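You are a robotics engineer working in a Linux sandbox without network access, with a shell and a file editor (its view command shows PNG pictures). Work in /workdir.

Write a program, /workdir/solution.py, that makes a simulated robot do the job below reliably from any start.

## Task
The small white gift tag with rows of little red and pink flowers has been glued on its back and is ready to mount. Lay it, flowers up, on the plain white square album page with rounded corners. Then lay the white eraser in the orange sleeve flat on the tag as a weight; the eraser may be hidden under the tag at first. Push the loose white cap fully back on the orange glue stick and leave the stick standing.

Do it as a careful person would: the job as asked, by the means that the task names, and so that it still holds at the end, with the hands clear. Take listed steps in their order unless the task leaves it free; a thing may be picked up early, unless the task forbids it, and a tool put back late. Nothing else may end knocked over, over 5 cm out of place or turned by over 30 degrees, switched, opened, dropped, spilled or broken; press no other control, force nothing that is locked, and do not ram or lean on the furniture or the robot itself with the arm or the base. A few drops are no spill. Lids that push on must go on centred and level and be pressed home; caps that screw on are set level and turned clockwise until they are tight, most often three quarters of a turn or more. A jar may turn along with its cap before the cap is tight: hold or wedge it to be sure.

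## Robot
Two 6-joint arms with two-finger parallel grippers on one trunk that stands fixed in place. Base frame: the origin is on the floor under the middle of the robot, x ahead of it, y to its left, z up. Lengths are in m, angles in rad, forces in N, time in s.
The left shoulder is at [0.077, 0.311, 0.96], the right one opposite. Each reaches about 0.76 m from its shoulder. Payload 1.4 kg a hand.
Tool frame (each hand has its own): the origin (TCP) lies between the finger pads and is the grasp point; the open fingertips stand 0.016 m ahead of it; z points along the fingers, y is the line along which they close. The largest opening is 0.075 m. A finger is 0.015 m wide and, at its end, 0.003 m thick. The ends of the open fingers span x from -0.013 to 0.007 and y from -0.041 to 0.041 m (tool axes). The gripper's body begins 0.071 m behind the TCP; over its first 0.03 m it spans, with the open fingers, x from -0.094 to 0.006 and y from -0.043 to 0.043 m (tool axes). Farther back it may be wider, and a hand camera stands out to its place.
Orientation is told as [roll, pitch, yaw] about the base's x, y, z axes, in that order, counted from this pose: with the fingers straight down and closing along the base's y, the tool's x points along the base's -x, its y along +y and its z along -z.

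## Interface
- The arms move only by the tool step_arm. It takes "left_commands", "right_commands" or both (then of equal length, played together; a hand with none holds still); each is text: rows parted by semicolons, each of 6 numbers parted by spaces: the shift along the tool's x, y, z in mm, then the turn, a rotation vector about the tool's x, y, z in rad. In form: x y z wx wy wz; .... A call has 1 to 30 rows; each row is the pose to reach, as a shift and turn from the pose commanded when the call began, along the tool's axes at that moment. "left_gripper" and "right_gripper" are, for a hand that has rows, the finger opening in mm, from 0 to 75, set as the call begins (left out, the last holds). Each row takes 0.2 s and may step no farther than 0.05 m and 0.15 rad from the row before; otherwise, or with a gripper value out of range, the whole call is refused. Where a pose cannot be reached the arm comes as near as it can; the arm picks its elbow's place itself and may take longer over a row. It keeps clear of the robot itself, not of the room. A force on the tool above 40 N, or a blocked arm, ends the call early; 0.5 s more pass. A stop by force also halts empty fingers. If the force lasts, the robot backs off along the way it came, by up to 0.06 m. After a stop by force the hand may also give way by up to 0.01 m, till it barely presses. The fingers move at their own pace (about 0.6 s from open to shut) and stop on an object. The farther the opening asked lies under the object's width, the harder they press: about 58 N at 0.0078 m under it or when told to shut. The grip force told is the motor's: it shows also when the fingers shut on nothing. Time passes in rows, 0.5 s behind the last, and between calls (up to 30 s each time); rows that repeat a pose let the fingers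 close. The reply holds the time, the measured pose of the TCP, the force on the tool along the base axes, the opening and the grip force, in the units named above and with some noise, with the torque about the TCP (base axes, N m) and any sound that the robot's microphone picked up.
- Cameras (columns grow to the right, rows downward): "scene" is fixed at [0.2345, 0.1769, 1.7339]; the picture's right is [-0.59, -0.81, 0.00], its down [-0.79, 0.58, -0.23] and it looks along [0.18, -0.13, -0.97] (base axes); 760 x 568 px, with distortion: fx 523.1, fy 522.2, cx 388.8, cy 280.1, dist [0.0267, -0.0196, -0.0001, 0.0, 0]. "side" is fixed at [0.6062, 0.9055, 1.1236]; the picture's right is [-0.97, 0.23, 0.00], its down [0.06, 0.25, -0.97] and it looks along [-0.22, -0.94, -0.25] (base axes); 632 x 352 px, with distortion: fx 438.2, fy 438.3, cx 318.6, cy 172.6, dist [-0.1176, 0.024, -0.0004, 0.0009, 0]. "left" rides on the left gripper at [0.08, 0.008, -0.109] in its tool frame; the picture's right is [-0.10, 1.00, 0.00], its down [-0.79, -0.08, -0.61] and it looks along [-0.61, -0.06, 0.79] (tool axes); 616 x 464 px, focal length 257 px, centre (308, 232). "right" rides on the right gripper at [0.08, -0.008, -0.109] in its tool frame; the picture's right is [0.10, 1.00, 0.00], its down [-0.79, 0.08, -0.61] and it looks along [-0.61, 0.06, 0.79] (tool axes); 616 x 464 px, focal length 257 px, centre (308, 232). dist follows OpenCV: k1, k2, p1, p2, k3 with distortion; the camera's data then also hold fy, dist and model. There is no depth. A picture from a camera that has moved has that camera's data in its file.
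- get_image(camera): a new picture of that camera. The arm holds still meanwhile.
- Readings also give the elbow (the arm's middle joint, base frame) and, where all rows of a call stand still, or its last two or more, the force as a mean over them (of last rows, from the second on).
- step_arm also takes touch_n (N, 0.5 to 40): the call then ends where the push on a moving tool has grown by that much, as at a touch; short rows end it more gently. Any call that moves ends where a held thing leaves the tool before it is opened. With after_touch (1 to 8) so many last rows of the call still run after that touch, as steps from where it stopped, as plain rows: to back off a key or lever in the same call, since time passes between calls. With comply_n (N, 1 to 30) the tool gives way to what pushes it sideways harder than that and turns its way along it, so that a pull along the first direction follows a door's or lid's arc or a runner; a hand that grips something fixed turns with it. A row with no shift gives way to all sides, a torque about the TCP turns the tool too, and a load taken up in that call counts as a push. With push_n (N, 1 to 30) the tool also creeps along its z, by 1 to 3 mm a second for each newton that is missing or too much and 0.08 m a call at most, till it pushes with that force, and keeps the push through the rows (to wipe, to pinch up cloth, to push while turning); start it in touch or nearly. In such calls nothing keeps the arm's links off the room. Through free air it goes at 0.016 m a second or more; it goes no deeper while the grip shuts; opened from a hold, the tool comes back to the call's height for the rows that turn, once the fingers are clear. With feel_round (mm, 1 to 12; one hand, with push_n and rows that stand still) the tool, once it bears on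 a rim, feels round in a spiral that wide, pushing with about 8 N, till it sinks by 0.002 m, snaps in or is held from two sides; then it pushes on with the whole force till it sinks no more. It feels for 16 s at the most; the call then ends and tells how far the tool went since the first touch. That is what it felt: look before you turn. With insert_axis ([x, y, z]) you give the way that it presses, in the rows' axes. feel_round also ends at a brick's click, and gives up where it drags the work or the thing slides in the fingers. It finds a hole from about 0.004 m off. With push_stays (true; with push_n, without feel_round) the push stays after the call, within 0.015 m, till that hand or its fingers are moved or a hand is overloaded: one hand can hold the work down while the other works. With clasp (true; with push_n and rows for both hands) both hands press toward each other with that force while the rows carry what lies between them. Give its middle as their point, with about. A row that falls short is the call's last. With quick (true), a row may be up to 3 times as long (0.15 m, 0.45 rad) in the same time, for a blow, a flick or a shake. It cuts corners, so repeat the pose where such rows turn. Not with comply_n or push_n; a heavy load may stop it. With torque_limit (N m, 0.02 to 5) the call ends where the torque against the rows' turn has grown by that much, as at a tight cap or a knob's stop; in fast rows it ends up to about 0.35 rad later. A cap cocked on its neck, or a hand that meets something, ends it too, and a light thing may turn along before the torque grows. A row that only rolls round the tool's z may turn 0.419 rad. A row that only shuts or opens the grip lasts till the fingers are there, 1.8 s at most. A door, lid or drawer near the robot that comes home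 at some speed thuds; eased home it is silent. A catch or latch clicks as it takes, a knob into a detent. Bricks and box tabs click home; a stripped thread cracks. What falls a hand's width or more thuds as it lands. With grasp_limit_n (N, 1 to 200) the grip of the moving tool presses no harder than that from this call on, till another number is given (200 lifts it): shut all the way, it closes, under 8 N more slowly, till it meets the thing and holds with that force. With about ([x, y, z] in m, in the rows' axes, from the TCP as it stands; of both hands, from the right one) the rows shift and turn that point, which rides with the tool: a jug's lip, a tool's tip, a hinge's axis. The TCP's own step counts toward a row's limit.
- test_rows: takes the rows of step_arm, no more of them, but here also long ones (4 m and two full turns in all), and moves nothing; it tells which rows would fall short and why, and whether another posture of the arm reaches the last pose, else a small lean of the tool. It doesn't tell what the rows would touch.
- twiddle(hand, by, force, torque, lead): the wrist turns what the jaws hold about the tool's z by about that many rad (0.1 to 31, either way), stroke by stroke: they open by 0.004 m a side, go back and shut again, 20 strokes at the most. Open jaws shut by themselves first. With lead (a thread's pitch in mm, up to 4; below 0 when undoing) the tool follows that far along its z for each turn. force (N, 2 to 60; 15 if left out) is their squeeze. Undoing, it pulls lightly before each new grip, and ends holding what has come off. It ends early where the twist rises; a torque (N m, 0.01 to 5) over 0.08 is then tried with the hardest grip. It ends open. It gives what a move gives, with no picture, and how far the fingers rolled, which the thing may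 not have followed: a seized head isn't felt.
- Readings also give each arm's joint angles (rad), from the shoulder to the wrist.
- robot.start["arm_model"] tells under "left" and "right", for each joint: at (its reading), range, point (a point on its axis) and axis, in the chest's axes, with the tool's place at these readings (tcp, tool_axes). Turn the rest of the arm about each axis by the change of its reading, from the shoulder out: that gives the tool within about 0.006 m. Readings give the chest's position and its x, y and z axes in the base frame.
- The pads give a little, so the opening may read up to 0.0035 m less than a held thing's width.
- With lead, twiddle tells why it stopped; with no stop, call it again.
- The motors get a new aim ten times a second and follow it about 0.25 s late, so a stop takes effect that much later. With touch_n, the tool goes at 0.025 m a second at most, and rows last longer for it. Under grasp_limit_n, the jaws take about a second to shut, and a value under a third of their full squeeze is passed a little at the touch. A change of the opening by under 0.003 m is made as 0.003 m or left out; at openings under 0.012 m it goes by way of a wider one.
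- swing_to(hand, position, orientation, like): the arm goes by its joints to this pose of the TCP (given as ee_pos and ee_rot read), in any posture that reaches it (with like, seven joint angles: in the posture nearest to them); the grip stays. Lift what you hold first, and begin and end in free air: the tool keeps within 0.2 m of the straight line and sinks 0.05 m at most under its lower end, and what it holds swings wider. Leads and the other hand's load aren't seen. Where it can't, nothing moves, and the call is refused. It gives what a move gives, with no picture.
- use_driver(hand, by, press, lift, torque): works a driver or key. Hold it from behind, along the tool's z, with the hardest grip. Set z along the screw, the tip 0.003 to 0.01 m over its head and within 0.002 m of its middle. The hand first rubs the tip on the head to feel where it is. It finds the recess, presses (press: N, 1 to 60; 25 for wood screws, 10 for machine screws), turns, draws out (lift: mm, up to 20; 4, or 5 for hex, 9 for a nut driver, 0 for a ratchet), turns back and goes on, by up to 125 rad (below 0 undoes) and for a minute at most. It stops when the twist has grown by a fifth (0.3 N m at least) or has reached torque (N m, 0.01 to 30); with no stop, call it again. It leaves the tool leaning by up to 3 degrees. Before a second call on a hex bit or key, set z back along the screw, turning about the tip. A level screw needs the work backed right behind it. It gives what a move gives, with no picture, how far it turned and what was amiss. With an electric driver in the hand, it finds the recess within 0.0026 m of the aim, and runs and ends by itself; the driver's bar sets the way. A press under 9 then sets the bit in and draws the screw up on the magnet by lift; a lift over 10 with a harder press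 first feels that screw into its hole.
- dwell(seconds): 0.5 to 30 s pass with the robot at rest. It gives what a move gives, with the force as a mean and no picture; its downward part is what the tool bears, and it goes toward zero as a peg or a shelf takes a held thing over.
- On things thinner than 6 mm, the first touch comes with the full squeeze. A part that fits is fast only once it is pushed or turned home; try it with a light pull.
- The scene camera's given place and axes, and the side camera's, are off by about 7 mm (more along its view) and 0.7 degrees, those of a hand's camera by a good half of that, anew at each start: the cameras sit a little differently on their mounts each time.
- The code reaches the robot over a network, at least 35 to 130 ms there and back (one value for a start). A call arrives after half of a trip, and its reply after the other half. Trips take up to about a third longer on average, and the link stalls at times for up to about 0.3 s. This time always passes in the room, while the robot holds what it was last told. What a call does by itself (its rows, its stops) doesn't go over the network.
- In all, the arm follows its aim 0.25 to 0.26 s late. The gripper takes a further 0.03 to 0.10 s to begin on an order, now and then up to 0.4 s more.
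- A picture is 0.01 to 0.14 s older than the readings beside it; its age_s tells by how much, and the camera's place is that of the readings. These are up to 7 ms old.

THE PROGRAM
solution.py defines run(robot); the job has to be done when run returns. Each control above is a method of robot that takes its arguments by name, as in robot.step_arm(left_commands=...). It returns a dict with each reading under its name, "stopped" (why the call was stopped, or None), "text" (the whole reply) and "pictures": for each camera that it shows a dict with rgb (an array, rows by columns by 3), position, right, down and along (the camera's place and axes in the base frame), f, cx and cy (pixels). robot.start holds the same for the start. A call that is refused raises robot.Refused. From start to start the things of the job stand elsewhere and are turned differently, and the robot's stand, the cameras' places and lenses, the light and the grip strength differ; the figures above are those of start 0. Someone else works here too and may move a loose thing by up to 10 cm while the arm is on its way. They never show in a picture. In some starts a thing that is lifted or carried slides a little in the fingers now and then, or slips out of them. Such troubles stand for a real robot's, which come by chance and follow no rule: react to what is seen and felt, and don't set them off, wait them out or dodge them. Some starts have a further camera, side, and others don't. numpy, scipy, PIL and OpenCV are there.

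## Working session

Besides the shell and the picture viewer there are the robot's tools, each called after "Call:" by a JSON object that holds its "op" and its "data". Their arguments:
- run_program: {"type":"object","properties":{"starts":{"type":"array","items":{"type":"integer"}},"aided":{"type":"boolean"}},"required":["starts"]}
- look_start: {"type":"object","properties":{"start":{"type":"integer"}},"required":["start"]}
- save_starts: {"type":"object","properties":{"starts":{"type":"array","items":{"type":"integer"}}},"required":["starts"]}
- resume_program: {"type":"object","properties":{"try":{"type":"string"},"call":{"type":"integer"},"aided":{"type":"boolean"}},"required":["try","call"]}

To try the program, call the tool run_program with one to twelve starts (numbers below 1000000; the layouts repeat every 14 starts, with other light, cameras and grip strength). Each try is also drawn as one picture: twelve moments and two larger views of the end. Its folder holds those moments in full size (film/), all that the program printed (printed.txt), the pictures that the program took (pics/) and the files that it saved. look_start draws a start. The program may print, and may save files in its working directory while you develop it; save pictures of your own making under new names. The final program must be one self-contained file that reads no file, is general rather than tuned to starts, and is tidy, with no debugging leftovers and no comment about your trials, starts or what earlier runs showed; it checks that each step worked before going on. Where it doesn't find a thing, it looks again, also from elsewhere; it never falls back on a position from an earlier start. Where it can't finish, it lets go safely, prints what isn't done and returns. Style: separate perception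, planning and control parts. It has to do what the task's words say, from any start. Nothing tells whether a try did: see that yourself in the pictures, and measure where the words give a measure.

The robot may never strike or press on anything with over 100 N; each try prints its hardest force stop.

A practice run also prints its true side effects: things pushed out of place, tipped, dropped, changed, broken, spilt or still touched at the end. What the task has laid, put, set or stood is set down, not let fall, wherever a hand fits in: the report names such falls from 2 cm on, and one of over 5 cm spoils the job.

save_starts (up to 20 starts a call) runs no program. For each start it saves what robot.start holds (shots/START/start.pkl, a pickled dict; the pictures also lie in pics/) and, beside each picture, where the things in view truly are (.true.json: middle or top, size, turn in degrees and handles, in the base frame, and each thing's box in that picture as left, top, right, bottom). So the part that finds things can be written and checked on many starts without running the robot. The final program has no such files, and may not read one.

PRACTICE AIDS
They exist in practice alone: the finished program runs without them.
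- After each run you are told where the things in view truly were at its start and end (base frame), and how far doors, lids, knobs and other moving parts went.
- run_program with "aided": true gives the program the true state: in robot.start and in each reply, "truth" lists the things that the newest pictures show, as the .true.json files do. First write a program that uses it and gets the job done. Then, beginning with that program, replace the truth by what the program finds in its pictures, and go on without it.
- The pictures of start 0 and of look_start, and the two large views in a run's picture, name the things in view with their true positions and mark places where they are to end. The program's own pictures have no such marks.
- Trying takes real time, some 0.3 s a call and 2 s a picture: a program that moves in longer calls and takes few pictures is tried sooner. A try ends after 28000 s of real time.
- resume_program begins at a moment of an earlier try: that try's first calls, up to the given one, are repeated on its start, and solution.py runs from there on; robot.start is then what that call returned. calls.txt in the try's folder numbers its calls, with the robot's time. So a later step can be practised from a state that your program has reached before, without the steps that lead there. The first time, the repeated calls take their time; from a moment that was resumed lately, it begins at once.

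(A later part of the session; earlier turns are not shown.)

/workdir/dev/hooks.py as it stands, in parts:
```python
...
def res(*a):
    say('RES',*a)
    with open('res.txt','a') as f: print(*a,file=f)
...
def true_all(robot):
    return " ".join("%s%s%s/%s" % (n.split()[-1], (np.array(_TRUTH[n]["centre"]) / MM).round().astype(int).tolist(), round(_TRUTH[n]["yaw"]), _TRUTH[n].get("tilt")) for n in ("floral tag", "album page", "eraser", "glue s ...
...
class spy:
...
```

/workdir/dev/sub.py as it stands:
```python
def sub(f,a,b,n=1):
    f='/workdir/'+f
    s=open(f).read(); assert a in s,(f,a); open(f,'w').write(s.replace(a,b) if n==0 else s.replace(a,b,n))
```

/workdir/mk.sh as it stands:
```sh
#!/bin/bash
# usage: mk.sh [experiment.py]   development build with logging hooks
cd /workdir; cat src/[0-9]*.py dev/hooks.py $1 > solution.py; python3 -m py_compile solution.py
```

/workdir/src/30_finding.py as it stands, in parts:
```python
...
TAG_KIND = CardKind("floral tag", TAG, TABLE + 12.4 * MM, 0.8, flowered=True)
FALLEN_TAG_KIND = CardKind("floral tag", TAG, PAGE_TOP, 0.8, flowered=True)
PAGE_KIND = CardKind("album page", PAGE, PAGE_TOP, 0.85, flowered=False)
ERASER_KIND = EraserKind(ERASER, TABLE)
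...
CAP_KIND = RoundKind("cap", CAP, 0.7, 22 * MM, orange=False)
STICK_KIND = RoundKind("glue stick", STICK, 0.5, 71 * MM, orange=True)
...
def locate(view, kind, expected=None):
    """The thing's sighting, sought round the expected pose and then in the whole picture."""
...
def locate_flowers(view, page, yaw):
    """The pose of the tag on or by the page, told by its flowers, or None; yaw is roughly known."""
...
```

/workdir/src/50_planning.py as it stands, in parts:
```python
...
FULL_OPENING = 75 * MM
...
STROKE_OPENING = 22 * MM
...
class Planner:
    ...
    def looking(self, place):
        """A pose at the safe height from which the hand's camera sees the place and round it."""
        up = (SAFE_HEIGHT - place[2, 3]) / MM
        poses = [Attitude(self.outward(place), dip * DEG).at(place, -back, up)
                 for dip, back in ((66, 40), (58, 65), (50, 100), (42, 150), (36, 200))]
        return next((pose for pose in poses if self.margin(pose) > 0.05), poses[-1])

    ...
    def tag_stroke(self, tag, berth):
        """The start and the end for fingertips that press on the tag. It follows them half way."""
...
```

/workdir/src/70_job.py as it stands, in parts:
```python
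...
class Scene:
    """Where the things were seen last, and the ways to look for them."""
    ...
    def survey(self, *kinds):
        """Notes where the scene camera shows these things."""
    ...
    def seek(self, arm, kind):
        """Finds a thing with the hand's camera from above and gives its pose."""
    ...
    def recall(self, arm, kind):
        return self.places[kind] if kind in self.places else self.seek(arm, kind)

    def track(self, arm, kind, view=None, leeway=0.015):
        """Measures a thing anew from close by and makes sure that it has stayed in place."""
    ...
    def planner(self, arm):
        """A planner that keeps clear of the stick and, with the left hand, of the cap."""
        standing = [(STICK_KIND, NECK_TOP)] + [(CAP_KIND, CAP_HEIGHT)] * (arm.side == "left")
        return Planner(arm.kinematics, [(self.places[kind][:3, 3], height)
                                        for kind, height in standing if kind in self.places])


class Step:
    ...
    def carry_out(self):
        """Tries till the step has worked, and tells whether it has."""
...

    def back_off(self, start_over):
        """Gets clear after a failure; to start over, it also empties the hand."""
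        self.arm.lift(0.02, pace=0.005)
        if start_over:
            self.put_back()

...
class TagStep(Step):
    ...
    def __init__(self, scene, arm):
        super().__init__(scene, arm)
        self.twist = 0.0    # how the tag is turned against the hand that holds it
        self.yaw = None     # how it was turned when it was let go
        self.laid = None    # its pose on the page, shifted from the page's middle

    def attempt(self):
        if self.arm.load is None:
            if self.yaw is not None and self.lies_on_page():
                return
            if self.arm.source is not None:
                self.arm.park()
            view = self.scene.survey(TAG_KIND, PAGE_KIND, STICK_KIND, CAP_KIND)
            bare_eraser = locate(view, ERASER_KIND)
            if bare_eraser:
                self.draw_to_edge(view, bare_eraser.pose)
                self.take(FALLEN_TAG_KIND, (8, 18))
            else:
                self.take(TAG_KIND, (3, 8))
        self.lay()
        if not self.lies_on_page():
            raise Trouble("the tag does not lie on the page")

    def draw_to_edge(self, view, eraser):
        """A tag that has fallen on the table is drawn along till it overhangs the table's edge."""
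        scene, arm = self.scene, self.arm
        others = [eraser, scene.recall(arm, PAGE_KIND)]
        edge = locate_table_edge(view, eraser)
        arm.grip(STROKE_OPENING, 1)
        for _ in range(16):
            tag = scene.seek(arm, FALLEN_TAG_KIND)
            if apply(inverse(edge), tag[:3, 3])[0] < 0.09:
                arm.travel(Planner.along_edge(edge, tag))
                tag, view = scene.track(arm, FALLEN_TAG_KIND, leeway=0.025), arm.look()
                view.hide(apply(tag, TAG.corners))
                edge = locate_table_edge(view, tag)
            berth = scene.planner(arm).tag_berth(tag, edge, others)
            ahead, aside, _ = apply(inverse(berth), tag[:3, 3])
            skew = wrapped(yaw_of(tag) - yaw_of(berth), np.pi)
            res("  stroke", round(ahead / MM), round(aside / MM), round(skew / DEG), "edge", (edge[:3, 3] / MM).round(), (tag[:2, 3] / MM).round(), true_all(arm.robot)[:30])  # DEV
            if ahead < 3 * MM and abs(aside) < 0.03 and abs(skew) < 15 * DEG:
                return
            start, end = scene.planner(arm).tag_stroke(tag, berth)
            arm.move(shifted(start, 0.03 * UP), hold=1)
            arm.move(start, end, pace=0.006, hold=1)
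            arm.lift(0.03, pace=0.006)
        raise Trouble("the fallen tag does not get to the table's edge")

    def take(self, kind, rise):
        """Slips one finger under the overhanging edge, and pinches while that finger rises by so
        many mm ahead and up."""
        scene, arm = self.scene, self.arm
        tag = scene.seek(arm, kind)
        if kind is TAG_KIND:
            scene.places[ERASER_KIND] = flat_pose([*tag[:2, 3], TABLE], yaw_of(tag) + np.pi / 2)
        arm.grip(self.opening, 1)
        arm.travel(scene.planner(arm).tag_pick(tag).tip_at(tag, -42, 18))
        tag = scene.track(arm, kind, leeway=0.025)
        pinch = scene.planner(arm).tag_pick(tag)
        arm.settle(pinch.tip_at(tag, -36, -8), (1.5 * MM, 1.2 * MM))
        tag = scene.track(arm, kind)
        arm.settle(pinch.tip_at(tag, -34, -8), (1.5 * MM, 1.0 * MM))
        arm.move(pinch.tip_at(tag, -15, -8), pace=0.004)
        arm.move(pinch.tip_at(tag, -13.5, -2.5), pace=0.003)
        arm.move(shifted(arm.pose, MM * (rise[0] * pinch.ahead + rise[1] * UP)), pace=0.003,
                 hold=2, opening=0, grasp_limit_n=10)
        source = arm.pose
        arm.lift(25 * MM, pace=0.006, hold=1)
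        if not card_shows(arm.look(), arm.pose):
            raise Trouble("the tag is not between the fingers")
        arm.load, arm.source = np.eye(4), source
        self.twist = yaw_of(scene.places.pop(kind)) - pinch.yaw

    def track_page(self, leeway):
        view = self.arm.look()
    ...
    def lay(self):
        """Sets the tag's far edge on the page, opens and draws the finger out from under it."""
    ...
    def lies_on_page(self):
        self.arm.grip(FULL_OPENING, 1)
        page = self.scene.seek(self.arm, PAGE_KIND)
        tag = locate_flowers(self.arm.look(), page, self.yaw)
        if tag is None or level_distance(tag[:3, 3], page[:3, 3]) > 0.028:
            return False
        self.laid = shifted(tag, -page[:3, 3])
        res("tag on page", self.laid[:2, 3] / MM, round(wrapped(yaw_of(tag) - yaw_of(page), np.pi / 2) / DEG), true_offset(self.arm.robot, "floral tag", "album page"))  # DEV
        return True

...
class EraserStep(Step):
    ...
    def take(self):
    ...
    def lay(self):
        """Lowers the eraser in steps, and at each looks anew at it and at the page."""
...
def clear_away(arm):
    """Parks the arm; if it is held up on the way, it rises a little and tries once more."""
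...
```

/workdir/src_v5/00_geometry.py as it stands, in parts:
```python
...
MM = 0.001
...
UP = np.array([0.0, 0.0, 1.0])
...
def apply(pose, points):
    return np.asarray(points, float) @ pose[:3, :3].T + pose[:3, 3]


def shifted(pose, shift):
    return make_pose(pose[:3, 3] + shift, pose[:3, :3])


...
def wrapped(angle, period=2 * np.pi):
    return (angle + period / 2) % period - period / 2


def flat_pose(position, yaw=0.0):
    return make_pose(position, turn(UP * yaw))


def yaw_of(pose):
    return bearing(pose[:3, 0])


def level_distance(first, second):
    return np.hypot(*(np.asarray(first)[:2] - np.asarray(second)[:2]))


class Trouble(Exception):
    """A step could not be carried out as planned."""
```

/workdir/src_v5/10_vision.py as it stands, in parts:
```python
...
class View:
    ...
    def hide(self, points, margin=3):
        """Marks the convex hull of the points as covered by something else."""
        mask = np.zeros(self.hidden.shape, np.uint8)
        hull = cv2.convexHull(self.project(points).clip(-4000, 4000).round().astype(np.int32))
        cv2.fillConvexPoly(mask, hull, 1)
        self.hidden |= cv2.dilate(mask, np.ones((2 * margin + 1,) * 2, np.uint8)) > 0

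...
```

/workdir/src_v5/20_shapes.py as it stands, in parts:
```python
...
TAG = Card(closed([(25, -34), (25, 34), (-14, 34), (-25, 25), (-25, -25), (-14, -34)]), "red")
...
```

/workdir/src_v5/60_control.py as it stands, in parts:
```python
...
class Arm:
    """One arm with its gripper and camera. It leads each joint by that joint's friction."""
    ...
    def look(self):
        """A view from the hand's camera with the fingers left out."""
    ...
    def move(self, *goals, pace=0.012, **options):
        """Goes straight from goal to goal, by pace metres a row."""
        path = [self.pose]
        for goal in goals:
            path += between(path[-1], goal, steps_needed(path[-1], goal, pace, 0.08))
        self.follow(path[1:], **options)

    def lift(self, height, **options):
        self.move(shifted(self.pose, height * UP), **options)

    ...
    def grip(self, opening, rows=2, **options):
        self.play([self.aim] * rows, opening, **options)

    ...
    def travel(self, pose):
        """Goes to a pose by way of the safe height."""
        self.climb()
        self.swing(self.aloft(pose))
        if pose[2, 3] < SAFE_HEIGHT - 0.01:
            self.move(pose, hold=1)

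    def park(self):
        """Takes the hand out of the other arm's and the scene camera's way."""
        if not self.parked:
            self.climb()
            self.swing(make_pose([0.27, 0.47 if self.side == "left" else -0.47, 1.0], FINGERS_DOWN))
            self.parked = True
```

Call:
{"op": "run_program", "data": {"starts": [0,9,4,1,12], "aided": true}}

```text
start 0: the program ran to its end; ended at 189 s after 147 calls; force stops 0; side effects: none; picture: runs/054_start0/film.png
truly, at the start (base frame, m): floral tag middle [0.549, 0.26, 0.772], turned -90.0 degrees; album page middle [0.501, -0.004, 0.76], turned -84.0 degrees; eraser middle [0.55, 0.26, 0.766], turned -90.0 degrees; glue stick middle [0.564, -0.086, 0.803], turned 30.0 degrees; glue stick cap middle [0.49, -0.15, 0.777], turned -90.0 degrees; glue core middle [0.564, -0.086, 0.823], slid to -0.0 (shut 0.0, open 0.012); glue stick knob middle [0.564, -0.086, 0.764], turned to -0.0 degrees (shut 0.0, open 720.0)
truly, at the end (base frame, m): floral tag middle [0.506, -0.002, 0.761], turned -86.0 degrees; album page middle [0.501, -0.004, 0.76], turned -84.0 degrees; eraser middle [0.55, 0.26, 0.766], turned -90.0 degrees; glue stick middle [0.564, -0.086, 0.803], turned 30.0 degrees; glue stick cap middle [0.49, -0.15, 0.777], turned -90.0 degrees
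truly, parts that move: glue core slides from 0 (shut) to 12 (open) mm: -0 at the start, -0 to -0 on the way, -0 at the end; glue stick knob turns from 0 (shut) to 720 (open) degrees: -0 at the start, -0 to -0 on the way, -0 at the end; clip jaw turns from 0 (shut) to 32 (open) degrees: 2 at the start, 2 to 2 on the way, 2 at the end; tag end turns from 0 (shut) to 80 (open) degrees: 0 at the start, 0 to 0 on the way, 0 at the end; tin lid turns from 0 (shut) to 115 (open) degrees: -0 at the start, -0 to -0 on the way, -0 at the end; booklet cover turns from 0 (shut) to 178 (open) degrees: -0 at the start, -0 to -0 on the way, -0 at the end; tag end turns from 0 (shut) to 80 (open) degrees: -0 at the start, -0 to -0 on the way, -0 at the end; tag end turns from 0 (shut) to 80 (open) degrees: -0 at the start, -0 to -0 on the way, -0 at the end

start 9: the program ran to its end; ended at 164 s after 141 calls; force stops 0; side effects: none; picture: runs/054_start9/film.png
truly, at the start (base frame, m): floral tag middle [0.449, 0.26, 0.772], turned -90.0 degrees; album page middle [0.499, 0.016, 0.76], turned 67.0 degrees; eraser middle [0.45, 0.26, 0.766], turned -90.0 degrees; glue stick middle [0.445, -0.126, 0.803], turned -148.0 degrees; glue core middle [0.445, -0.126, 0.823], slid to -0.0 (shut 0.0, open 0.012); glue stick cap middle [0.39, -0.15, 0.777], turned -90.0 degrees; glue stick knob middle [0.445, -0.126, 0.764], turned to -0.0 degrees (shut 0.0, open 720.0); plain gift tag middle [0.633, 0.465, 0.76], turned 121.0 degrees; tag end middle [0.656, 0.479, 0.76], turned to 0.0 degrees (shut 0.0, open 80.0)
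truly, at the end (base frame, m): floral tag middle [0.507, 0.013, 0.761], turned -115.0 degrees; album page middle [0.499, 0.016, 0.76], turned 67.0 degrees; eraser middle [0.45, 0.26, 0.766], turned -90.0 degrees; glue stick middle [0.445, -0.126, 0.803], turned -148.0 degrees; glue stick cap middle [0.39, -0.15, 0.777], turned -90.0 degrees; glue core middle [0.445, -0.126, 0.823], slid to -0.0 (shut 0.0, open 0.012); rubber stamp middle [0.65, -0.46, 0.792], turned -80.0 degrees; glue stick knob middle [0.445, -0.126, 0.764], turned to -0.0 degrees (shut 0.0, open 720.0)
truly, parts that move: glue core slides from 0 (shut) to 12 (open) mm: -0 at the start, -0 to -0 on the way, -0 at the end; glue stick knob turns from 0 (shut) to 720 (open) degrees: -0 at the start, -0 to -0 on the way, -0 at the end; tag end turns from 0 (shut) to 80 (open) degrees: 0 at the start, 0 to 0 on the way, -0 at the end; clip jaw turns from 0 (shut) to 32 (open) degrees: 2 at the start, 2 to 2 on the way, 2 at the end; tag end turns from 0 (shut) to 80 (open) degrees: 0 at the start, 0 to 0 on the way, 0 at the end; tin lid turns from 0 (shut) to 115 (open) degrees: -0 at the start, -0 to -0 on the way, -0 at the end; booklet cover turns from 0 (shut) to 178 (open) degrees: -0 at the start, -0 to -0 on the way, -0 at the end; tag end turns from 0 (shut) to 80 (open) degrees: -0 at the start, -0 to -0 on the way, -0 at the end

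start 4: the program ran to its end; ended at 204 s after 152 calls; force stops 0; side effects: none; picture: runs/054_start4/film.png
truly, at the start (base frame, m): floral tag middle [0.499, 0.21, 0.772], turned -90.0 degrees; album page middle [0.586, -0.077, 0.76], turned -80.0 degrees; eraser middle [0.5, 0.21, 0.766], turned -90.0 degrees; glue stick middle [0.453, -0.326, 0.803], turned -100.0 degrees; glue core middle [0.453, -0.326, 0.823], slid to -0.0 (shut 0.0, open 0.012); glue stick cap middle [0.44, -0.2, 0.777], turned -90.0 degrees; glue stick knob middle [0.453, -0.326, 0.764], turned to -0.0 degrees (shut 0.0, open 720.0); plain gift tag middle [0.683, 0.415, 0.76], turned 121.0 degrees
truly, at the end (base frame, m): floral tag middle [0.59, -0.077, 0.761], turned -92.0 degrees; album page middle [0.586, -0.077, 0.76], turned -80.0 degrees; eraser middle [0.5, 0.21, 0.766], turned -90.0 degrees; glue stick middle [0.453, -0.326, 0.803], turned -100.0 degrees; glue core middle [0.453, -0.326, 0.823], slid to -0.0 (shut 0.0, open 0.012); glue stick knob middle [0.453, -0.326, 0.764], turned to -0.0 degrees (shut 0.0, open 720.0); glue stick cap middle [0.44, -0.2, 0.777], turned -90.0 degrees
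truly, parts that move: glue core slides from 0 (shut) to 12 (open) mm: -0 at the start, -0 to -0 on the way, -0 at the end; glue stick knob turns from 0 (shut) to 720 (open) degrees: -0 at the start, -0 to -0 on the way, -0 at the end; clip jaw turns from 0 (shut) to 32 (open) degrees: 2 at the start, 2 to 2 on the way, 2 at the end; tag end turns from 0 (shut) to 80 (open) degrees: 0 at the start, 0 to 0 on the way, -0 at the end; tin lid turns from 0 (shut) to 115 (open) degrees: -0 at the start, -0 to -0 on the way, -0 at the end; booklet cover turns from 0 (shut) to 178 (open) degrees: -0 at the start, -0 to -0 on the way, -0 at the end; tag end turns from 0 (shut) to 80 (open) degrees: 0 at the start, 0 to 0 on the way, 0 at the end; tag end turns from 0 (shut) to 80 (open) degrees: -0 at the start, -0 to -0 on the way, -0 at the end

start 1: the program ran to its end; ended at 171 s after 139 calls; force stops 0; side effects: none; picture: runs/054_start1/film.png
truly, at the start (base frame, m): floral tag middle [0.499, 0.26, 0.772], turned -90.0 degrees; album page middle [0.464, -0.014, 0.76], turned -2.0 degrees; eraser middle [0.5, 0.26, 0.766], turned -90.0 degrees; glue stick middle [0.477, -0.237, 0.803], turned -41.0 degrees; glue stick cap middle [0.44, -0.15, 0.777], turned -90.0 degrees; glue core middle [0.477, -0.237, 0.823], slid to -0.0 (shut 0.0, open 0.012); glue stick knob middle [0.477, -0.237, 0.764], turned to -0.0 degrees (shut 0.0, open 720.0)
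truly, at the end (base frame, m): floral tag middle [0.467, -0.015, 0.761], turned -95.0 degrees; album page middle [0.464, -0.014, 0.76], turned -2.0 degrees; eraser middle [0.5, 0.26, 0.766], turned -90.0 degrees; glue stick middle [0.477, -0.237, 0.803], turned -41.0 degrees; glue core middle [0.477, -0.237, 0.823], slid to -0.0 (shut 0.0, open 0.012); glue stick knob middle [0.477, -0.237, 0.764], turned to -0.0 degrees (shut 0.0, open 720.0); glue stick cap middle [0.44, -0.15, 0.777], turned -90.0 degrees
truly, parts that move: glue core slides from 0 (shut) to 12 (open) mm: -0 at the start, -0 to -0 on the way, -0 at the end; glue stick knob turns from 0 (shut) to 720 (open) degrees: -0 at the start, -0 to -0 on the way, -0 at the end; tag end turns from 0 (shut) to 80 (open) degrees: 0 at the start, 0 to 0 on the way, 0 at the end; clip jaw turns from 0 (shut) to 32 (open) degrees: 2 at the start, 2 to 2 on the way, 2 at the end; tin lid turns from 0 (shut) to 115 (open) degrees: -0 at the start, -0 to -0 on the way, -0 at the end; booklet cover turns from 0 (shut) to 178 (open) degrees: -0 at the start, -0 to -0 on the way, -0 at the end; tag end turns from 0 (shut) to 80 (open) degrees: 0 at the start, 0 to 0 on the way, 0 at the end; tag end turns from 0 (shut) to 80 (open) degrees: -0 at the start, -0 to -0 on the way, -0 at the end

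start 12: the program ran to its end; ended at 210 s after 164 calls; force stops 0; side effects: none; picture: runs/054_start12/film.png
truly, at the start (base frame, m): floral tag middle [0.549, 0.21, 0.772], turned -90.0 degrees; album page middle [0.674, -0.007, 0.76], turned -150.0 degrees; eraser middle [0.55, 0.21, 0.766], turned -90.0 degrees; glue stick middle [0.543, -0.143, 0.803], turned -72.0 degrees; glue stick cap middle [0.49, -0.2, 0.777], turned -90.0 degrees; glue core middle [0.543, -0.143, 0.823], slid to -0.0 (shut 0.0, open 0.012); glue stick knob middle [0.543, -0.143, 0.764], turned to -0.0 degrees (shut 0.0, open 720.0)
truly, at the end (base frame, m): floral tag middle [0.677, -0.01, 0.761], turned -140.0 degrees; album page middle [0.675, -0.007, 0.76], turned -149.0 degrees; eraser middle [0.55, 0.21, 0.766], turned -90.0 degrees; glue stick middle [0.543, -0.143, 0.803], turned -72.0 degrees; glue stick cap middle [0.49, -0.2, 0.777], turned -90.0 degrees
truly, parts that move: glue core slides from 0 (shut) to 12 (open) mm: -0 at the start, -0 to -0 on the way, -0 at the end; glue stick knob turns from 0 (shut) to 720 (open) degrees: -0 at the start, -0 to -0 on the way, -0 at the end; clip jaw turns from 0 (shut) to 32 (open) degrees: 2 at the start, 2 to 2 on the way, 2 at the end; tag end turns from 0 (shut) to 80 (open) degrees: 0 at the start, 0 to 0 on the way, 0 at the end; tin lid turns from 0 (shut) to 115 (open) degrees: -0 at the start, -0 to -0 on the way, -0 at the end; booklet cover turns from 0 (shut) to 178 (open) degrees: -0 at the start, -0 to -0 on the way, -0 at the end; tag end turns from 0 (shut) to 80 (open) degrees: -0 at the start, -0 to -0 on the way, -0 at the end; tag end turns from 0 (shut) to 80 (open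) degrees: 0 at the start, 0 to 0 on the way, -0 at the end
```

```bash
cd /workdir; for s in 0 9 4 1 12; do echo == $s; cut -c1-130 runs/054_start$s/res.txt; done
```

```text
== 0
INJECT drop tag[529,138,760]-94/0 page[501,-4,760]-84/0 eraser[550,260,766]-90/0 stick[564,-86,803]30/0 cap[490,-150,777]-90/0
TROUBLE the tag does not lie on the page tag[529,138,760]-94/0 page[501,-4,760]-84/0 eraser[550,260,766]-90/0 stick[564,-86,803]30
  stroke 98 0 -2 edge [420. 259. 760.] [526. 144.] tag[529,138,760]-94/0 page[501
  stroke 68 0 -1 edge [419. 143. 760.] [497. 143.] tag[499,139,760]-91/0 page[501
  stroke 39 0 1 edge [420. 145. 760.] [468. 145.] tag[469,139,760]-89/0 page[501
  stroke 16 0 1 edge [420. 143. 760.] [445. 143.] tag[446,138,760]-90/0 page[501
  stroke 5 0 1 edge [419. 143. 760.] [433. 143.] tag[435,137,760]-90/0 page[501
  stroke -1 0 0 edge [418. 142. 760.] [426. 142.] tag[429,135,760]-90/0 page[501
tag on page [ 5.39 -0.61] -2 ('true', array([5., 2., 1.]), -86.0, -84.0)
END tag[506,-2,761]-86/0 page[501,-4,760]-84/0 eraser[550,260,766]-90/0 stick[564,-86,803]30/0 cap[490,-150,777]-90/0
== 9
INJECT drop tag[470,142,760]-89/0 page[499,16,760]67/0 eraser[450,260,766]-90/0 stick[445,-126,803]-148/0 cap[390,-150,777]-90/0
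TROUBLE the tag does not lie on the page tag[470,142,760]-89/0 page[499,16,760]67/0 eraser[450,260,766]-90/0 stick[445,-126,803]-1
  stroke 141 0 1 edge [320. 244. 760.] [469. 138.] tag[470,142,760]-89/0 page[499
  stroke 48 0 0 edge [320. 159. 760.] [377. 159.] tag[377,163,760]-91/0 page[499
  stroke 15 0 0 edge [319. 155. 760.] [344. 155.] tag[345,159,760]-90/0 page[499
  stroke 4 0 -1 edge [319. 152. 760.] [332. 152.] tag[333,155,760]-91/0 page[499
  stroke -1 0 -1 edge [318. 149. 760.] [326. 149.] tag[329,153,760]-91/0 page[499
tag on page [ 7.18 -4.87] -2 ('true', array([ 8., -3.,  1.]), -115.0, 67.0)
END tag[507,13,761]-115/0 page[499,16,760]67/0 eraser[450,260,766]-90/0 stick[445,-126,803]-148/0 cap[390,-150,777]-90/0
== 4
INJECT drop tag[555,68,760]-100/0 page[586,-77,760]-80/0 eraser[500,210,766]-90/0 stick[453,-326,803]-100/0 cap[440,-200,777]-90/0
TROUBLE the tag does not lie on the page tag[555,68,760]-100/0 page[586,-77,760]-80/0 eraser[500,210,766]-90/0 stick[453,-326,803]
  stroke 172 0 -9 edge [376. 195. 760.] [557.  66.] tag[555,68,760]-100/0 page[586
  stroke 143 0 -1 edge [376. 195. 760.] [528.  66.] tag[525,69,760]-92/0 page[586,
  stroke 108 0 0 edge [376. 195. 760.] [492.  63.] tag[489,67,760]-90/0 page[586,
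  stroke 73 0 1 edge [373.  59. 760.] [455.  59.] tag[453,65,760]-89/0 page[586,
  stroke 34 0 0 edge [373.  57. 760.] [416.  57.] tag[414,62,760]-90/0 page[586,
  stroke 12 0 0 edge [374.  56. 760.] [395.  56.] tag[391,59,760]-90/0 page[586,
  stroke 1 0 0 edge [373.  54. 760.] [384.  54.] tag[380,57,760]-90/0 page[586,
tag on page [ 3.6  -2.55] -10 ('true', array([4., 0., 1.]), -92.0, -80.0)
END tag[590,-77,761]-92/0 page[586,-77,760]-80/0 eraser[500,210,766]-90/0 stick[453,-326,803]-100/0 cap[440,-200,777]-90/0
== 1
INJECT drop tag[471,133,760]-90/0 page[464,-14,760]-2/0 eraser[500,260,766]-90/0 stick[477,-237,803]-41/0 cap[440,-150,777]-90/0
TROUBLE the tag does not lie on the page tag[471,133,760]-90/0 page[464,-14,760]-2/0 eraser[500,260,766]-90/0 stick[477,-237,803]-
  stroke 100 0 0 edge [355. 269. 760.] [463. 135.] tag[471,133,760]-90/0 page[464
  stroke 53 0 0 edge [363. 133. 760.] [425. 133.] tag[432,131,760]-90/0 page[464
  stroke 15 0 0 edge [365. 132. 760.] [388. 132.] tag[394,129,760]-90/0 page[464
  stroke 5 0 0 edge [363. 129. 760.] [376. 129.] tag[384,125,760]-90/0 page[464
  stroke -2 0 -1 edge [363. 128. 760.] [371. 128.] tag[377,122,760]-91/0 page[464
tag on page [ 3.2  -3.45] 0 ('true', array([ 3., -1.,  1.]), -95.0, -2.0)
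END tag[467,-15,761]-95/0 page[464,-14,760]-2/0 eraser[500,260,766]-90/0 stick[477,-237,803]-41/0 cap[440,-150,777]-90/0
== 12
INJECT drop tag[607,109,760]-92/0 page[674,-7,760]-150/0 eraser[550,210,766]-90/0 stick[543,-143,803]-72/0 cap[490,-200,777]-90/0
TROUBLE the tag does not lie on the page tag[607,109,760]-92/0 page[674,-7,760]-150/0 eraser[550,210,766]-90/0 stick[543,-143,803]
  stroke 174 20 -2 edge [423. 204. 760.] [607. 110.] tag[607,109,760]-92/0 page[674
  stroke 140 0 0 edge [423. 204. 760.] [573. 106.] tag[573,104,760]-89/0 page[674
  stroke 106 0 0 edge [423. 204. 760.] [539. 105.] tag[539,103,760]-89/0 page[674
  stroke 72 0 1 edge [421. 100. 760.] [502. 100.] tag[502,100,760]-89/0 page[674
  stroke 36 0 -1 edge [422. 100. 760.] [467. 100.] tag[466,99,760]-92/0 page[674,
  stroke 14 0 -1 edge [421.  98. 760.] [445.  98.] tag[444,97,760]-91/0 page[674,
  stroke 3 0 0 edge [420.  97. 760.] [433.  97.] tag[432,94,760]-90/0 page[674,
  stroke -1 0 0 edge [420.  95. 760.] [428.  95.] tag[428,92,760]-90/0 page[674,
tag on page [ 0.89 -4.52] 11 ('true', array([ 2., -3.,  1.]), -140.0, -149.0)
END tag[677,-10,761]-140/0 page[675,-7,760]-149/0 eraser[550,210,766]-90/0 stick[543,-143,803]-72/0 cap[490,-200,777]-90/0
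```

```bash
cd /workdir; rm -rf src_v5; cp -r src src_v5; cat > /tmp/e.py <<'E'
import sys; sys.path.insert(0,'/workdir/dev')
from sub import sub
sub('src/70_job.py','''        self.yaw = None     # how it was turned when it was let go
''','''        self.yaw = None     # how it was turned when it was last in the hand
''')
sub('src/70_job.py','''        if self.arm.load is None:
            if self.yaw is not None and self.lies_on_page():
                return
            if self.arm.source is not None:
                self.arm.park()
            view = self.scene.survey(TAG_KIND, PAGE_KIND, STICK_KIND, CAP_KIND)
            bare_eraser = locate(view, ERASER_KIND)
            if bare_eraser:
                self.draw_to_edge(view, bare_eraser.pose)
                self.take(FALLEN_TAG_KIND, (8, 18))
            else:
                self.take(TAG_KIND, (3, 8))
        self.lay()
        if not self.lies_on_page():
            raise Trouble("the tag does not lie on the page")
''','''        if self.arm.load is None and not (self.yaw is not None and self.lies_on_page()):
            self.fetch()
        if self.arm.load is not None:
            self.lay()
            if not self.lies_on_page():
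                raise Trouble("the tag does not lie on the page")
        self.centre()

    def fetch(self):
        if self.arm.source is not None:
            self.arm.park()
        view = self.scene.survey(TAG_KIND, PAGE_KIND, STICK_KIND, CAP_KIND)
        bare_eraser = locate(view, ERASER_KIND)
        if bare_eraser:
            self.draw_to_edge(view, bare_eraser.pose)
            self.take(FALLEN_TAG_KIND, (8, 18))
        else:
            self.take(TAG_KIND, (3, 8))

    def stroke(self, tag, berth):
        """Presses the fingertips on the lying tag and draws it a part of the way to the berth."""
        arm = self.arm
        start, end = self.scene.planner(arm).tag_stroke(tag, berth)
        arm.move(shifted(start, 0.03 * UP), hold=1, opening=STROKE_OPENING)
        arm.move(start, end, pace=0.006, hold=1)
        arm.lift(0.03, pace=0.006)
''')
sub('src/70_job.py','''        arm.grip(STROKE_OPENING, 1)
        for _ in range(16):''','''        for _ in range(16):''')
sub('src/70_job.py','''            start, end = scene.planner(arm).tag_stroke(tag, berth)
            arm.move(shifted(start, 0.03 * UP), hold=1)
            arm.move(start, end, pace=0.006, hold=1)
            arm.lift(0.03, pace=0.006)
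''','''            self.stroke(tag, berth)
''')
sub('src/70_job.py','''        arm.load, arm.source = np.eye(4), source
        self.twist = yaw_of(scene.places.pop(kind)) - pinch.yaw
''','''        arm.load, arm.source = np.eye(4), source
        self.yaw = yaw_of(scene.places.pop(kind))
        self.twist = self.yaw - pinch.yaw
''')
sub('src/70_job.py','''        self.arm.grip(FULL_OPENING, 1)
        page = self.scene.seek(self.arm, PAGE_KIND)
        tag = locate_flowers(self.arm.look(), page, self.yaw)
        if tag is None or level_distance(tag[:3, 3], page[:3, 3]) > 0.028:
            return False
        self.laid = shifted(tag, -page[:3, 3])
''','''        """Whether the tag lies on the page, at least in part; it notes where."""
        scene, arm = self.scene, self.arm
        arm.grip(FULL_OPENING, 1)
        page = scene.recall(arm, PAGE_KIND)
        arm.travel(scene.planner(arm).looking(page))
        view = arm.look()
        tag = locate_flowers(view, page, self.yaw)
        if tag is not None:
            view.hide(apply(tag, TAG.corners), 1)
        page = scene.track(arm, PAGE_KIND, view, 0.1)
        tag = locate_flowers(arm.look(), page, self.yaw)
        if tag is None or level_distance(tag[:3, 3], page[:3, 3]) > 0.058:
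            return False
        self.laid = shifted(tag, -page[:3, 3])
''')
sub('src/70_job.py','''    def back_off(self, start_over):
        """The tag stays in the hand''','''    def centre(self):
        """A tag that has slid or slipped may lie off the page's middle; it is stroked there."""
        for _ in range(4):
            if np.hypot(*self.laid[:2, 3]) < 13 * MM:
                return
            page = self.scene.places[PAGE_KIND]
            skew = wrapped(yaw_of(self.laid) - yaw_of(page), np.pi / 2)
            self.stroke(shifted(self.laid, page[:3, 3]), flat_pose(page[:3, 3], yaw_of(self.laid) - skew))
            if not self.lies_on_page():
                break
        raise Trouble("the tag does not get to the middle of the page")

    def back_off(self, start_over):
        """The tag stays in the hand''')
E
python3 /tmp/e.py; cat > dev/x14.py <<'E'

# the tag is laid off the page's middle; only the tag step runs
_tp=TagStep.track_page
def track_page(s,leeway):
    p=_tp(s,leeway); k=int(abs(s.arm.robot.start['left_ee_pos'][0])*1e4)%4
    return shifted(p,MM*np.array([[-28,0,0],[0,42,0],[30,10,0],[-20,35,0]][k])) if leeway<.02 else p
TagStep.track_page=track_page
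def run(robot):
    robot = spy(robot)
    scene, left, right = Scene(robot), Arm(robot, "left"), Arm(robot, "right")
    clear_away(right); TagStep(scene, left).carry_out(); clear_away(left); scene.survey(); res("END", true_all(robot))
E
./mk.sh dev/x14.py
```

```text
(no output)
```

Call:
{"op": "run_program", "data": {"starts": [0,2,3,5,7], "aided": true}}

```text
start 0: the program ran to its end; ended at 200 s after 207 calls; force stops 0; side effects: none; picture: runs/055_start0/film.png
truly, at the start (base frame, m): floral tag middle [0.549, 0.26, 0.772], turned -90.0 degrees; album page middle [0.501, -0.004, 0.76], turned -84.0 degrees; eraser middle [0.55, 0.26, 0.766], turned -90.0 degrees; glue stick middle [0.564, -0.086, 0.803], turned 30.0 degrees; glue stick cap middle [0.49, -0.15, 0.777], turned -90.0 degrees; glue core middle [0.564, -0.086, 0.823], slid to -0.0 (shut 0.0, open 0.012); glue stick knob middle [0.564, -0.086, 0.764], turned to -0.0 degrees (shut 0.0, open 720.0)
truly, at the end (base frame, m): floral tag middle [0.509, -0.007, 0.76], turned -85.0 degrees; album page middle [0.528, -0.042, 0.761], turned -84.0 degrees; eraser middle [0.551, 0.26, 0.766], turned -90.0 degrees; glue stick middle [0.567, -0.091, 0.803], turned 27.0 degrees; glue stick cap middle [0.49, -0.15, 0.777], turned -90.0 degrees
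truly, parts that move: glue core slides from 0 (shut) to 12 (open) mm: -0 at the start, -0 to -0 on the way, -0 at the end; glue stick knob turns from 0 (shut) to 720 (open) degrees: -0 at the start, -0 to -0 on the way, -0 at the end; clip jaw turns from 0 (shut) to 32 (open) degrees: 2 at the start, 2 to 2 on the way, 2 at the end; tag end turns from 0 (shut) to 80 (open) degrees: 0 at the start, 0 to 0 on the way, 0 at the end; tin lid turns from 0 (shut) to 115 (open) degrees: -0 at the start, -0 to -0 on the way, -0 at the end; booklet cover turns from 0 (shut) to 178 (open) degrees: -0 at the start, -0 to -0 on the way, -0 at the end; tag end turns from 0 (shut) to 80 (open) degrees: -0 at the start, -0 to -0 on the way, -0 at the end; tag end turns from 0 (shut) to 80 (open) degrees: 0 at the start, 0 to 0 on the way, 0 at the end
Not done: laying the tag on the page, because the album page is not to be seen.

start 2: the program ran to its end; ended at 202 s after 234 calls; force stops 0; side effects: page was pushed out of place; picture: runs/055_start2/film.png
truly, at the start (base frame, m): floral tag middle [0.499, 0.26, 0.772], turned -90.0 degrees; album page middle [0.594, 0.105, 0.76], turned 44.0 degrees; eraser middle [0.5, 0.26, 0.766], turned -90.0 degrees; glue stick middle [0.596, -0.162, 0.803], turned -56.0 degrees; glue stick cap middle [0.44, -0.15, 0.777], turned -90.0 degrees; glue core middle [0.596, -0.162, 0.823], slid to -0.0 (shut 0.0, open 0.012); glue stick knob middle [0.596, -0.162, 0.764], turned to -0.0 degrees (shut 0.0, open 720.0)
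truly, at the end (base frame, m): floral tag middle [0.62, 0.094, 0.76], turned -128.0 degrees; album page middle [0.634, 0.068, 0.761], turned 55.0 degrees; eraser middle [0.5, 0.26, 0.766], turned -90.0 degrees; glue stick middle [0.596, -0.162, 0.803], turned -56.0 degrees; glue stick cap middle [0.44, -0.15, 0.777], turned -90.0 degrees
truly, parts that move: glue core slides from 0 (shut) to 12 (open) mm: -0 at the start, -0 to -0 on the way, -0 at the end; glue stick knob turns from 0 (shut) to 720 (open) degrees: -0 at the start, -0 to -0 on the way, -0 at the end; clip jaw turns from 0 (shut) to 32 (open) degrees: 2 at the start, 2 to 2 on the way, 2 at the end; tag end turns from 0 (shut) to 80 (open) degrees: 0 at the start, 0 to 0 on the way, 0 at the end; tin lid turns from 0 (shut) to 115 (open) degrees: -0 at the start, -0 to -0 on the way, -0 at the end; booklet cover turns from 0 (shut) to 178 (open) degrees: -0 at the start, -0 to -0 on the way, -0 at the end; tag end turns from 0 (shut) to 80 (open) degrees: -0 at the start, -0 to -0 on the way, -0 at the end; tag end turns from 0 (shut) to 80 (open) degrees: 0 at the start, 0 to 0 on the way, 0 at the end
Not done: laying the tag on the page, because the floral tag is not to be seen.

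start 3: the program ran to its end; ended at 187 s after 210 calls; force stops 0; side effects: none; picture: runs/055_start3/film.png
truly, at the start (base frame, m): floral tag middle [0.499, 0.26, 0.772], turned -90.0 degrees; album page middle [0.531, 0.076, 0.76], turned 136.0 degrees; eraser middle [0.5, 0.26, 0.766], turned -90.0 degrees; glue stick middle [0.544, -0.124, 0.803], turned -104.0 degrees; glue stick cap middle [0.44, -0.15, 0.777], turned -90.0 degrees; glue core middle [0.544, -0.124, 0.823], slid to -0.0 (shut 0.0, open 0.012); glue stick knob middle [0.544, -0.124, 0.764], turned to -0.0 degrees (shut 0.0, open 720.0)
truly, at the end (base frame, m): floral tag middle [0.541, 0.074, 0.76], turned -135.0 degrees; album page middle [0.559, 0.036, 0.76], turned 134.0 degrees; eraser middle [0.5, 0.26, 0.766], turned -90.0 degrees; glue stick middle [0.544, -0.124, 0.803], turned -104.0 degrees; glue stick cap middle [0.44, -0.15, 0.777], turned -90.0 degrees
truly, parts that move: glue core slides from 0 (shut) to 12 (open) mm: -0 at the start, -0 to -0 on the way, -0 at the end; glue stick knob turns from 0 (shut) to 720 (open) degrees: -0 at the start, -0 to -0 on the way, -0 at the end; clip jaw turns from 0 (shut) to 32 (open) degrees: 2 at the start, 2 to 2 on the way, 2 at the end; tag end turns from 0 (shut) to 80 (open) degrees: 0 at the start, 0 to 0 on the way, -0 at the end; tin lid turns from 0 (shut) to 115 (open) degrees: -0 at the start, -0 to -0 on the way, -0 at the end; booklet cover turns from 0 (shut) to 178 (open) degrees: -0 at the start, -0 to -0 on the way, -0 at the end; tag end turns from 0 (shut) to 80 (open) degrees: 0 at the start, 0 to 0 on the way, 0 at the end; tag end turns from 0 (shut) to 80 (open) degrees: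 -0 at the start, -0 to -0 on the way, -0 at the end
Not done: laying the tag on the page, because the album page is not to be seen.

start 5: the program ran to its end; ended at 205 s after 208 calls; force stops 0; side effects: none; picture: runs/055_start5/film.png
truly, at the start (base frame, m): floral tag middle [0.499, 0.21, 0.772], turned -90.0 degrees; album page middle [0.452, 0.008, 0.76], turned 45.0 degrees; eraser middle [0.5, 0.21, 0.766], turned -90.0 degrees; glue stick middle [0.591, -0.196, 0.803], turned 0.0 degrees; glue stick cap middle [0.44, -0.2, 0.777], turned -90.0 degrees; glue core middle [0.591, -0.196, 0.823], slid to -0.0 (shut 0.0, open 0.012); glue stick knob middle [0.591, -0.196, 0.764], turned to -0.0 degrees (shut 0.0, open 720.0)
truly, at the end (base frame, m): floral tag middle [0.466, 0.007, 0.76], turned -131.0 degrees; album page middle [0.492, 0.012, 0.761], turned 51.0 degrees; eraser middle [0.5, 0.21, 0.766], turned -90.0 degrees; glue stick middle [0.591, -0.196, 0.803], turned 0.0 degrees; glue stick cap middle [0.44, -0.2, 0.777], turned -90.0 degrees
truly, parts that move: glue core slides from 0 (shut) to 12 (open) mm: -0 at the start, -0 to -0 on the way, -0 at the end; glue stick knob turns from 0 (shut) to 720 (open) degrees: -0 at the start, -0 to -0 on the way, -0 at the end; clip jaw turns from 0 (shut) to 32 (open) degrees: 2 at the start, 2 to 2 on the way, 2 at the end; tag end turns from 0 (shut) to 80 (open) degrees: 0 at the start, 0 to 0 on the way, 0 at the end; tin lid turns from 0 (shut) to 115 (open) degrees: -0 at the start, -0 to -0 on the way, -0 at the end; booklet cover turns from 0 (shut) to 178 (open) degrees: -0 at the start, -0 to -0 on the way, -0 at the end; tag end turns from 0 (shut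) to 80 (open) degrees: -0 at the start, -0 to -0 on the way, -0 at the end; tag end turns from 0 (shut) to 80 (open) degrees: 0 at the start, 0 to 0 on the way, 0 at the end
Not done: laying the tag on the page, because the album page is not to be seen.

start 7: the program ran to its end; ended at 252 s after 256 calls; force stops 0; side effects: page was pushed out of place; picture: runs/055_start7/film.png
truly, at the start (base frame, m): floral tag middle [0.499, 0.21, 0.772], turned -90.0 degrees; album page middle [0.446, 0.028, 0.76], turned 34.0 degrees; eraser middle [0.5, 0.21, 0.766], turned -90.0 degrees; glue stick middle [0.515, -0.344, 0.803], turned -141.0 degrees; glue stick cap middle [0.44, -0.2, 0.777], turned -90.0 degrees; glue core middle [0.515, -0.344, 0.823], slid to -0.0 (shut 0.0, open 0.012); glue stick knob middle [0.515, -0.344, 0.764], turned to -0.0 degrees (shut 0.0, open 720.0)
truly, at the end (base frame, m): floral tag middle [0.491, -0.15, 0.761], turned -153.0 degrees; album page middle [0.488, -0.185, 0.76], turned 28.0 degrees; eraser middle [0.5, 0.21, 0.766], turned -90.0 degrees; glue stick middle [0.515, -0.344, 0.803], turned -141.0 degrees; glue core middle [0.515, -0.344, 0.823], slid to -0.0 (shut 0.0, open 0.012); glue stick knob middle [0.515, -0.344, 0.764], turned to -0.0 degrees (shut 0.0, open 720.0); glue stick cap middle [0.437, -0.202, 0.777], turned -93.0 degrees
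truly, parts that move: glue core slides from 0 (shut) to 12 (open) mm: -0 at the start, -0 to -0 on the way, -0 at the end; glue stick knob turns from 0 (shut) to 720 (open) degrees: -0 at the start, -0 to -0 on the way, -0 at the end; tag end turns from 0 (shut) to 80 (open) degrees: 0 at the start, 0 to 0 on the way, 0 at the end; clip jaw turns from 0 (shut) to 32 (open) degrees: 2 at the start, 2 to 2 on the way, 2 at the end; tin lid turns from 0 (shut) to 115 (open) degrees: -0 at the start, -0 to -0 on the way, -0 at the end; tag end turns from 0 (shut) to 80 (open) degrees: 0 at the start, 0 to 0 on the way, 0 at the end; tag end turns from 0 (shut) to 80 (open) degrees: 0 at the start, 0 to 0 on the way, 0 at the end; booklet cover turns from 0 (shut) to 178 (open) degrees: -0 at the start, -0 to -0 on the way, -0 at the end
Not done: laying the tag on the page, because the floral tag is not to be seen.
```

```bash
cd /workdir; for s in 0 2 3 5 7; do echo == $s; cut -c1-150 runs/055_start$s/res.txt; done
```

```text
== 0
tag on page [-17.56  32.63] 0 ('true', array([-19.,  35.,   1.]), -85.0, -84.0)
TROUBLE the album page is no longer in its place tag[509,-7,760]-85/0 page[528,-42,761]-84/0 eraser[551,260,766]-90/0 stick[567,-91,803]27/0 cap[490,-
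TROUBLE the album page is not to be seen tag[509,-7,760]-85/0 page[528,-42,761]-84/0 eraser[551,260,766]-90/0 stick[567,-91,803]27/0 cap[490,-150,777]
TROUBLE the album page is not to be seen tag[509,-7,760]-85/0 page[528,-42,761]-84/0 eraser[551,260,766]-90/0 stick[567,-91,803]27/0 cap[490,-150,777]
TROUBLE the album page is not to be seen tag[509,-7,760]-85/0 page[528,-42,761]-84/0 eraser[551,260,766]-90/0 stick[567,-91,803]27/0 cap[490,-150,777]
TROUBLE the album page is not to be seen tag[509,-7,760]-85/0 page[528,-42,761]-84/0 eraser[551,260,766]-90/0 stick[567,-91,803]27/0 cap[490,-150,777]
TROUBLE the album page is not to be seen tag[509,-7,760]-85/0 page[528,-42,761]-84/0 eraser[551,260,766]-90/0 stick[567,-91,803]27/0 cap[490,-150,777]
END tag[509,-7,760]-85/0 page[528,-42,761]-84/0 eraser[551,260,766]-90/0 stick[567,-91,803]27/0 cap[490,-150,777]-90/0
== 2
tag on page [-20.24  31.08] -2 ('true', array([-20.,  33.,   1.]), -137.0, 44.0)
tag on page [-21.56  25.77] -1 ('true', array([-21.,  28.,   1.]), -129.0, 52.0)
TROUBLE the tag does not get to the middle of the page tag[620,94,760]-128/0 page[634,68,761]55/1 eraser[500,260,766]-90/0 stick[596,-162,803]-56/0 ca
TROUBLE the floral tag is not to be seen tag[620,94,760]-128/0 page[634,68,761]55/1 eraser[500,260,766]-90/0 stick[596,-162,803]-56/0 cap[440,-150,777
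TROUBLE the floral tag is not to be seen tag[620,94,760]-128/0 page[634,68,761]55/1 eraser[500,260,766]-90/0 stick[596,-162,803]-56/0 cap[440,-150,777
TROUBLE the floral tag is not to be seen tag[620,94,760]-128/0 page[634,68,761]55/1 eraser[500,260,766]-90/0 stick[596,-162,803]-56/0 cap[440,-150,777
TROUBLE the floral tag is not to be seen tag[620,94,760]-128/0 page[634,68,761]55/1 eraser[500,260,766]-90/0 stick[596,-162,803]-56/0 cap[440,-150,777
TROUBLE the floral tag is not to be seen tag[620,94,760]-128/0 page[634,68,761]55/1 eraser[500,260,766]-90/0 stick[596,-162,803]-56/0 cap[440,-150,777
END tag[620,94,760]-128/0 page[634,68,761]55/1 eraser[500,260,766]-90/0 stick[596,-162,803]-56/0 cap[440,-150,777]-90/0
== 3
tag on page [-19.    31.49] 2 ('true', array([-18.,  34.,   0.]), -133.0, 136.0)
TROUBLE the album page is no longer in its place tag[541,74,760]-135/0 page[559,36,760]134/0 eraser[500,260,766]-90/0 stick[544,-124,803]-104/0 cap[44
TROUBLE the album page is not to be seen tag[541,74,760]-135/0 page[559,36,760]134/0 eraser[500,260,766]-90/0 stick[544,-124,803]-104/0 cap[440,-150,7
TROUBLE the album page is not to be seen tag[541,74,760]-135/0 page[559,36,760]134/0 eraser[500,260,766]-90/0 stick[544,-124,803]-104/0 cap[440,-150,7
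TROUBLE the album page is not to be seen tag[541,74,760]-135/0 page[559,36,760]134/0 eraser[500,260,766]-90/0 stick[544,-124,803]-104/0 cap[440,-150,7
TROUBLE the album page is not to be seen tag[541,74,760]-135/0 page[559,36,760]134/0 eraser[500,260,766]-90/0 stick[544,-124,803]-104/0 cap[440,-150,7
TROUBLE the album page is not to be seen tag[541,74,760]-135/0 page[559,36,760]134/0 eraser[500,260,766]-90/0 stick[544,-124,803]-104/0 cap[440,-150,7
END tag[541,74,760]-135/0 page[559,36,760]134/0 eraser[500,260,766]-90/0 stick[544,-124,803]-104/0 cap[440,-150,777]-90/0
== 5
tag on page [-26.68  -3.58] -2 ('true', array([-27.,  -2.,   1.]), -138.0, 45.0)
TROUBLE the album page is no longer in its place tag[466,7,760]-131/0 page[492,12,761]51/0 eraser[500,210,766]-90/0 stick[591,-196,803]0/0 cap[440,-20
TROUBLE the album page is not to be seen tag[466,7,760]-131/0 page[492,12,761]51/0 eraser[500,210,766]-90/0 stick[591,-196,803]0/0 cap[440,-200,777]-9
TROUBLE the album page is not to be seen tag[466,7,760]-131/0 page[492,12,761]51/0 eraser[500,210,766]-90/0 stick[591,-196,803]0/0 cap[440,-200,777]-9
TROUBLE the album page is not to be seen tag[466,7,760]-131/0 page[492,12,761]51/0 eraser[500,210,766]-90/0 stick[591,-196,803]0/0 cap[440,-200,777]-9
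TROUBLE the album page is not to be seen tag[466,7,760]-131/0 page[492,12,761]51/0 eraser[500,210,766]-90/0 stick[591,-196,803]0/0 cap[440,-200,777]-9
TROUBLE the album page is not to be seen tag[466,7,760]-131/0 page[492,12,761]51/0 eraser[500,210,766]-90/0 stick[591,-196,803]0/0 cap[440,-200,777]-9
END tag[466,7,760]-131/0 page[492,12,761]51/0 eraser[500,210,766]-90/0 stick[591,-196,803]0/0 cap[440,-200,777]-90/0
== 7
tag on page [-1.75 34.88] 1 ('true', array([-1., 37.,  1.]), -147.0, 34.0)
tag on page [-0.04 34.25] 2 ('true', array([ 1., 37.,  1.]), -149.0, 31.0)
tag on page [-2.23 33.49] 0 ('true', array([-2., 36.,  1.]), -145.0, 35.0)
tag on page [ 0.52 33.36] 0 ('true', array([ 1., 35.,  1.]), -150.0, 31.0)
TROUBLE the album page is no longer in its place tag[491,-150,761]-153/0 page[488,-185,760]28/0 eraser[500,210,766]-90/0 stick[515,-344,803]-141/0 cap
TROUBLE the album page is not to be seen tag[491,-150,761]-153/0 page[488,-185,760]28/0 eraser[500,210,766]-90/0 stick[515,-344,803]-141/0 cap[437,-20
TROUBLE the floral tag is not to be seen tag[491,-150,761]-153/0 page[488,-185,760]28/0 eraser[500,210,766]-90/0 stick[515,-344,803]-141/0 cap[437,-20
TROUBLE the floral tag is not to be seen tag[491,-150,761]-153/0 page[488,-185,760]28/0 eraser[500,210,766]-90/0 stick[515,-344,803]-141/0 cap[437,-20
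TROUBLE the floral tag is not to be seen tag[491,-150,761]-153/0 page[488,-185,760]28/0 eraser[500,210,766]-90/0 stick[515,-344,803]-141/0 cap[437,-20
TROUBLE the floral tag is not to be seen tag[491,-150,761]-153/0 page[488,-185,760]28/0 eraser[500,210,766]-90/0 stick[515,-344,803]-141/0 cap[437,-20
END tag[491,-150,761]-153/0 page[488,-185,760]28/0 eraser[500,210,766]-90/0 stick[515,-344,803]-141/0 cap[437,-202,777]-93/0
```

```bash
cd /workdir; cp src_v5/*.py src/; cat > /tmp/e.py <<'E'
import sys; sys.path.insert(0,'/workdir/dev')
from sub import sub
sub('src/70_job.py','''        self.yaw = None     # how it was turned when it was let go
''','''        self.yaw = None     # how it was turned when it was last in the hand
''')
sub('src/70_job.py','''        self.twist = yaw_of(scene.places.pop(kind)) - pinch.yaw
''','''        self.yaw = yaw_of(scene.places.pop(kind))
        self.twist = self.yaw - pinch.yaw
''')
sub('src/70_job.py','''        self.arm.grip(FULL_OPENING, 1)
        page = self.scene.seek(self.arm, PAGE_KIND)
        tag = locate_flowers(self.arm.look(), page, self.yaw)
        if tag is None or level_distance(tag[:3, 3], page[:3, 3]) > 0.028:
            return False
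''','''        """Whether the tag lies on the page; it notes where."""
        scene, arm = self.scene, self.arm
        arm.grip(FULL_OPENING, 1)
        page = scene.recall(arm, PAGE_KIND)
        arm.travel(scene.planner(arm).looking(page))
        view = arm.look()
        tag = locate_flowers(view, page, self.yaw)
        if tag is not None:
            view.hide(apply(tag, TAG.corners), 1)
        page = scene.track(arm, PAGE_KIND, view, 0.12)
        tag = locate_flowers(arm.look(), page, self.yaw)
        if tag is None or level_distance(tag[:3, 3], page[:3, 3]) > 0.03:
            return False
''')
E
python3 /tmp/e.py; ./mk.sh; cat dev/rs.sh
```

```text
#!/bin/bash
# results of a run
cd /workdir; for d in $(ls -d runs/$1_start* | sort -t t -k3 -n); do echo "== $d"; grep -vE "${2:-^  }" $d/res.txt | sed 's/array//g' | cut -c1-230; grep -h Traceback -A12 $d/printed.txt | tail -4; done
```

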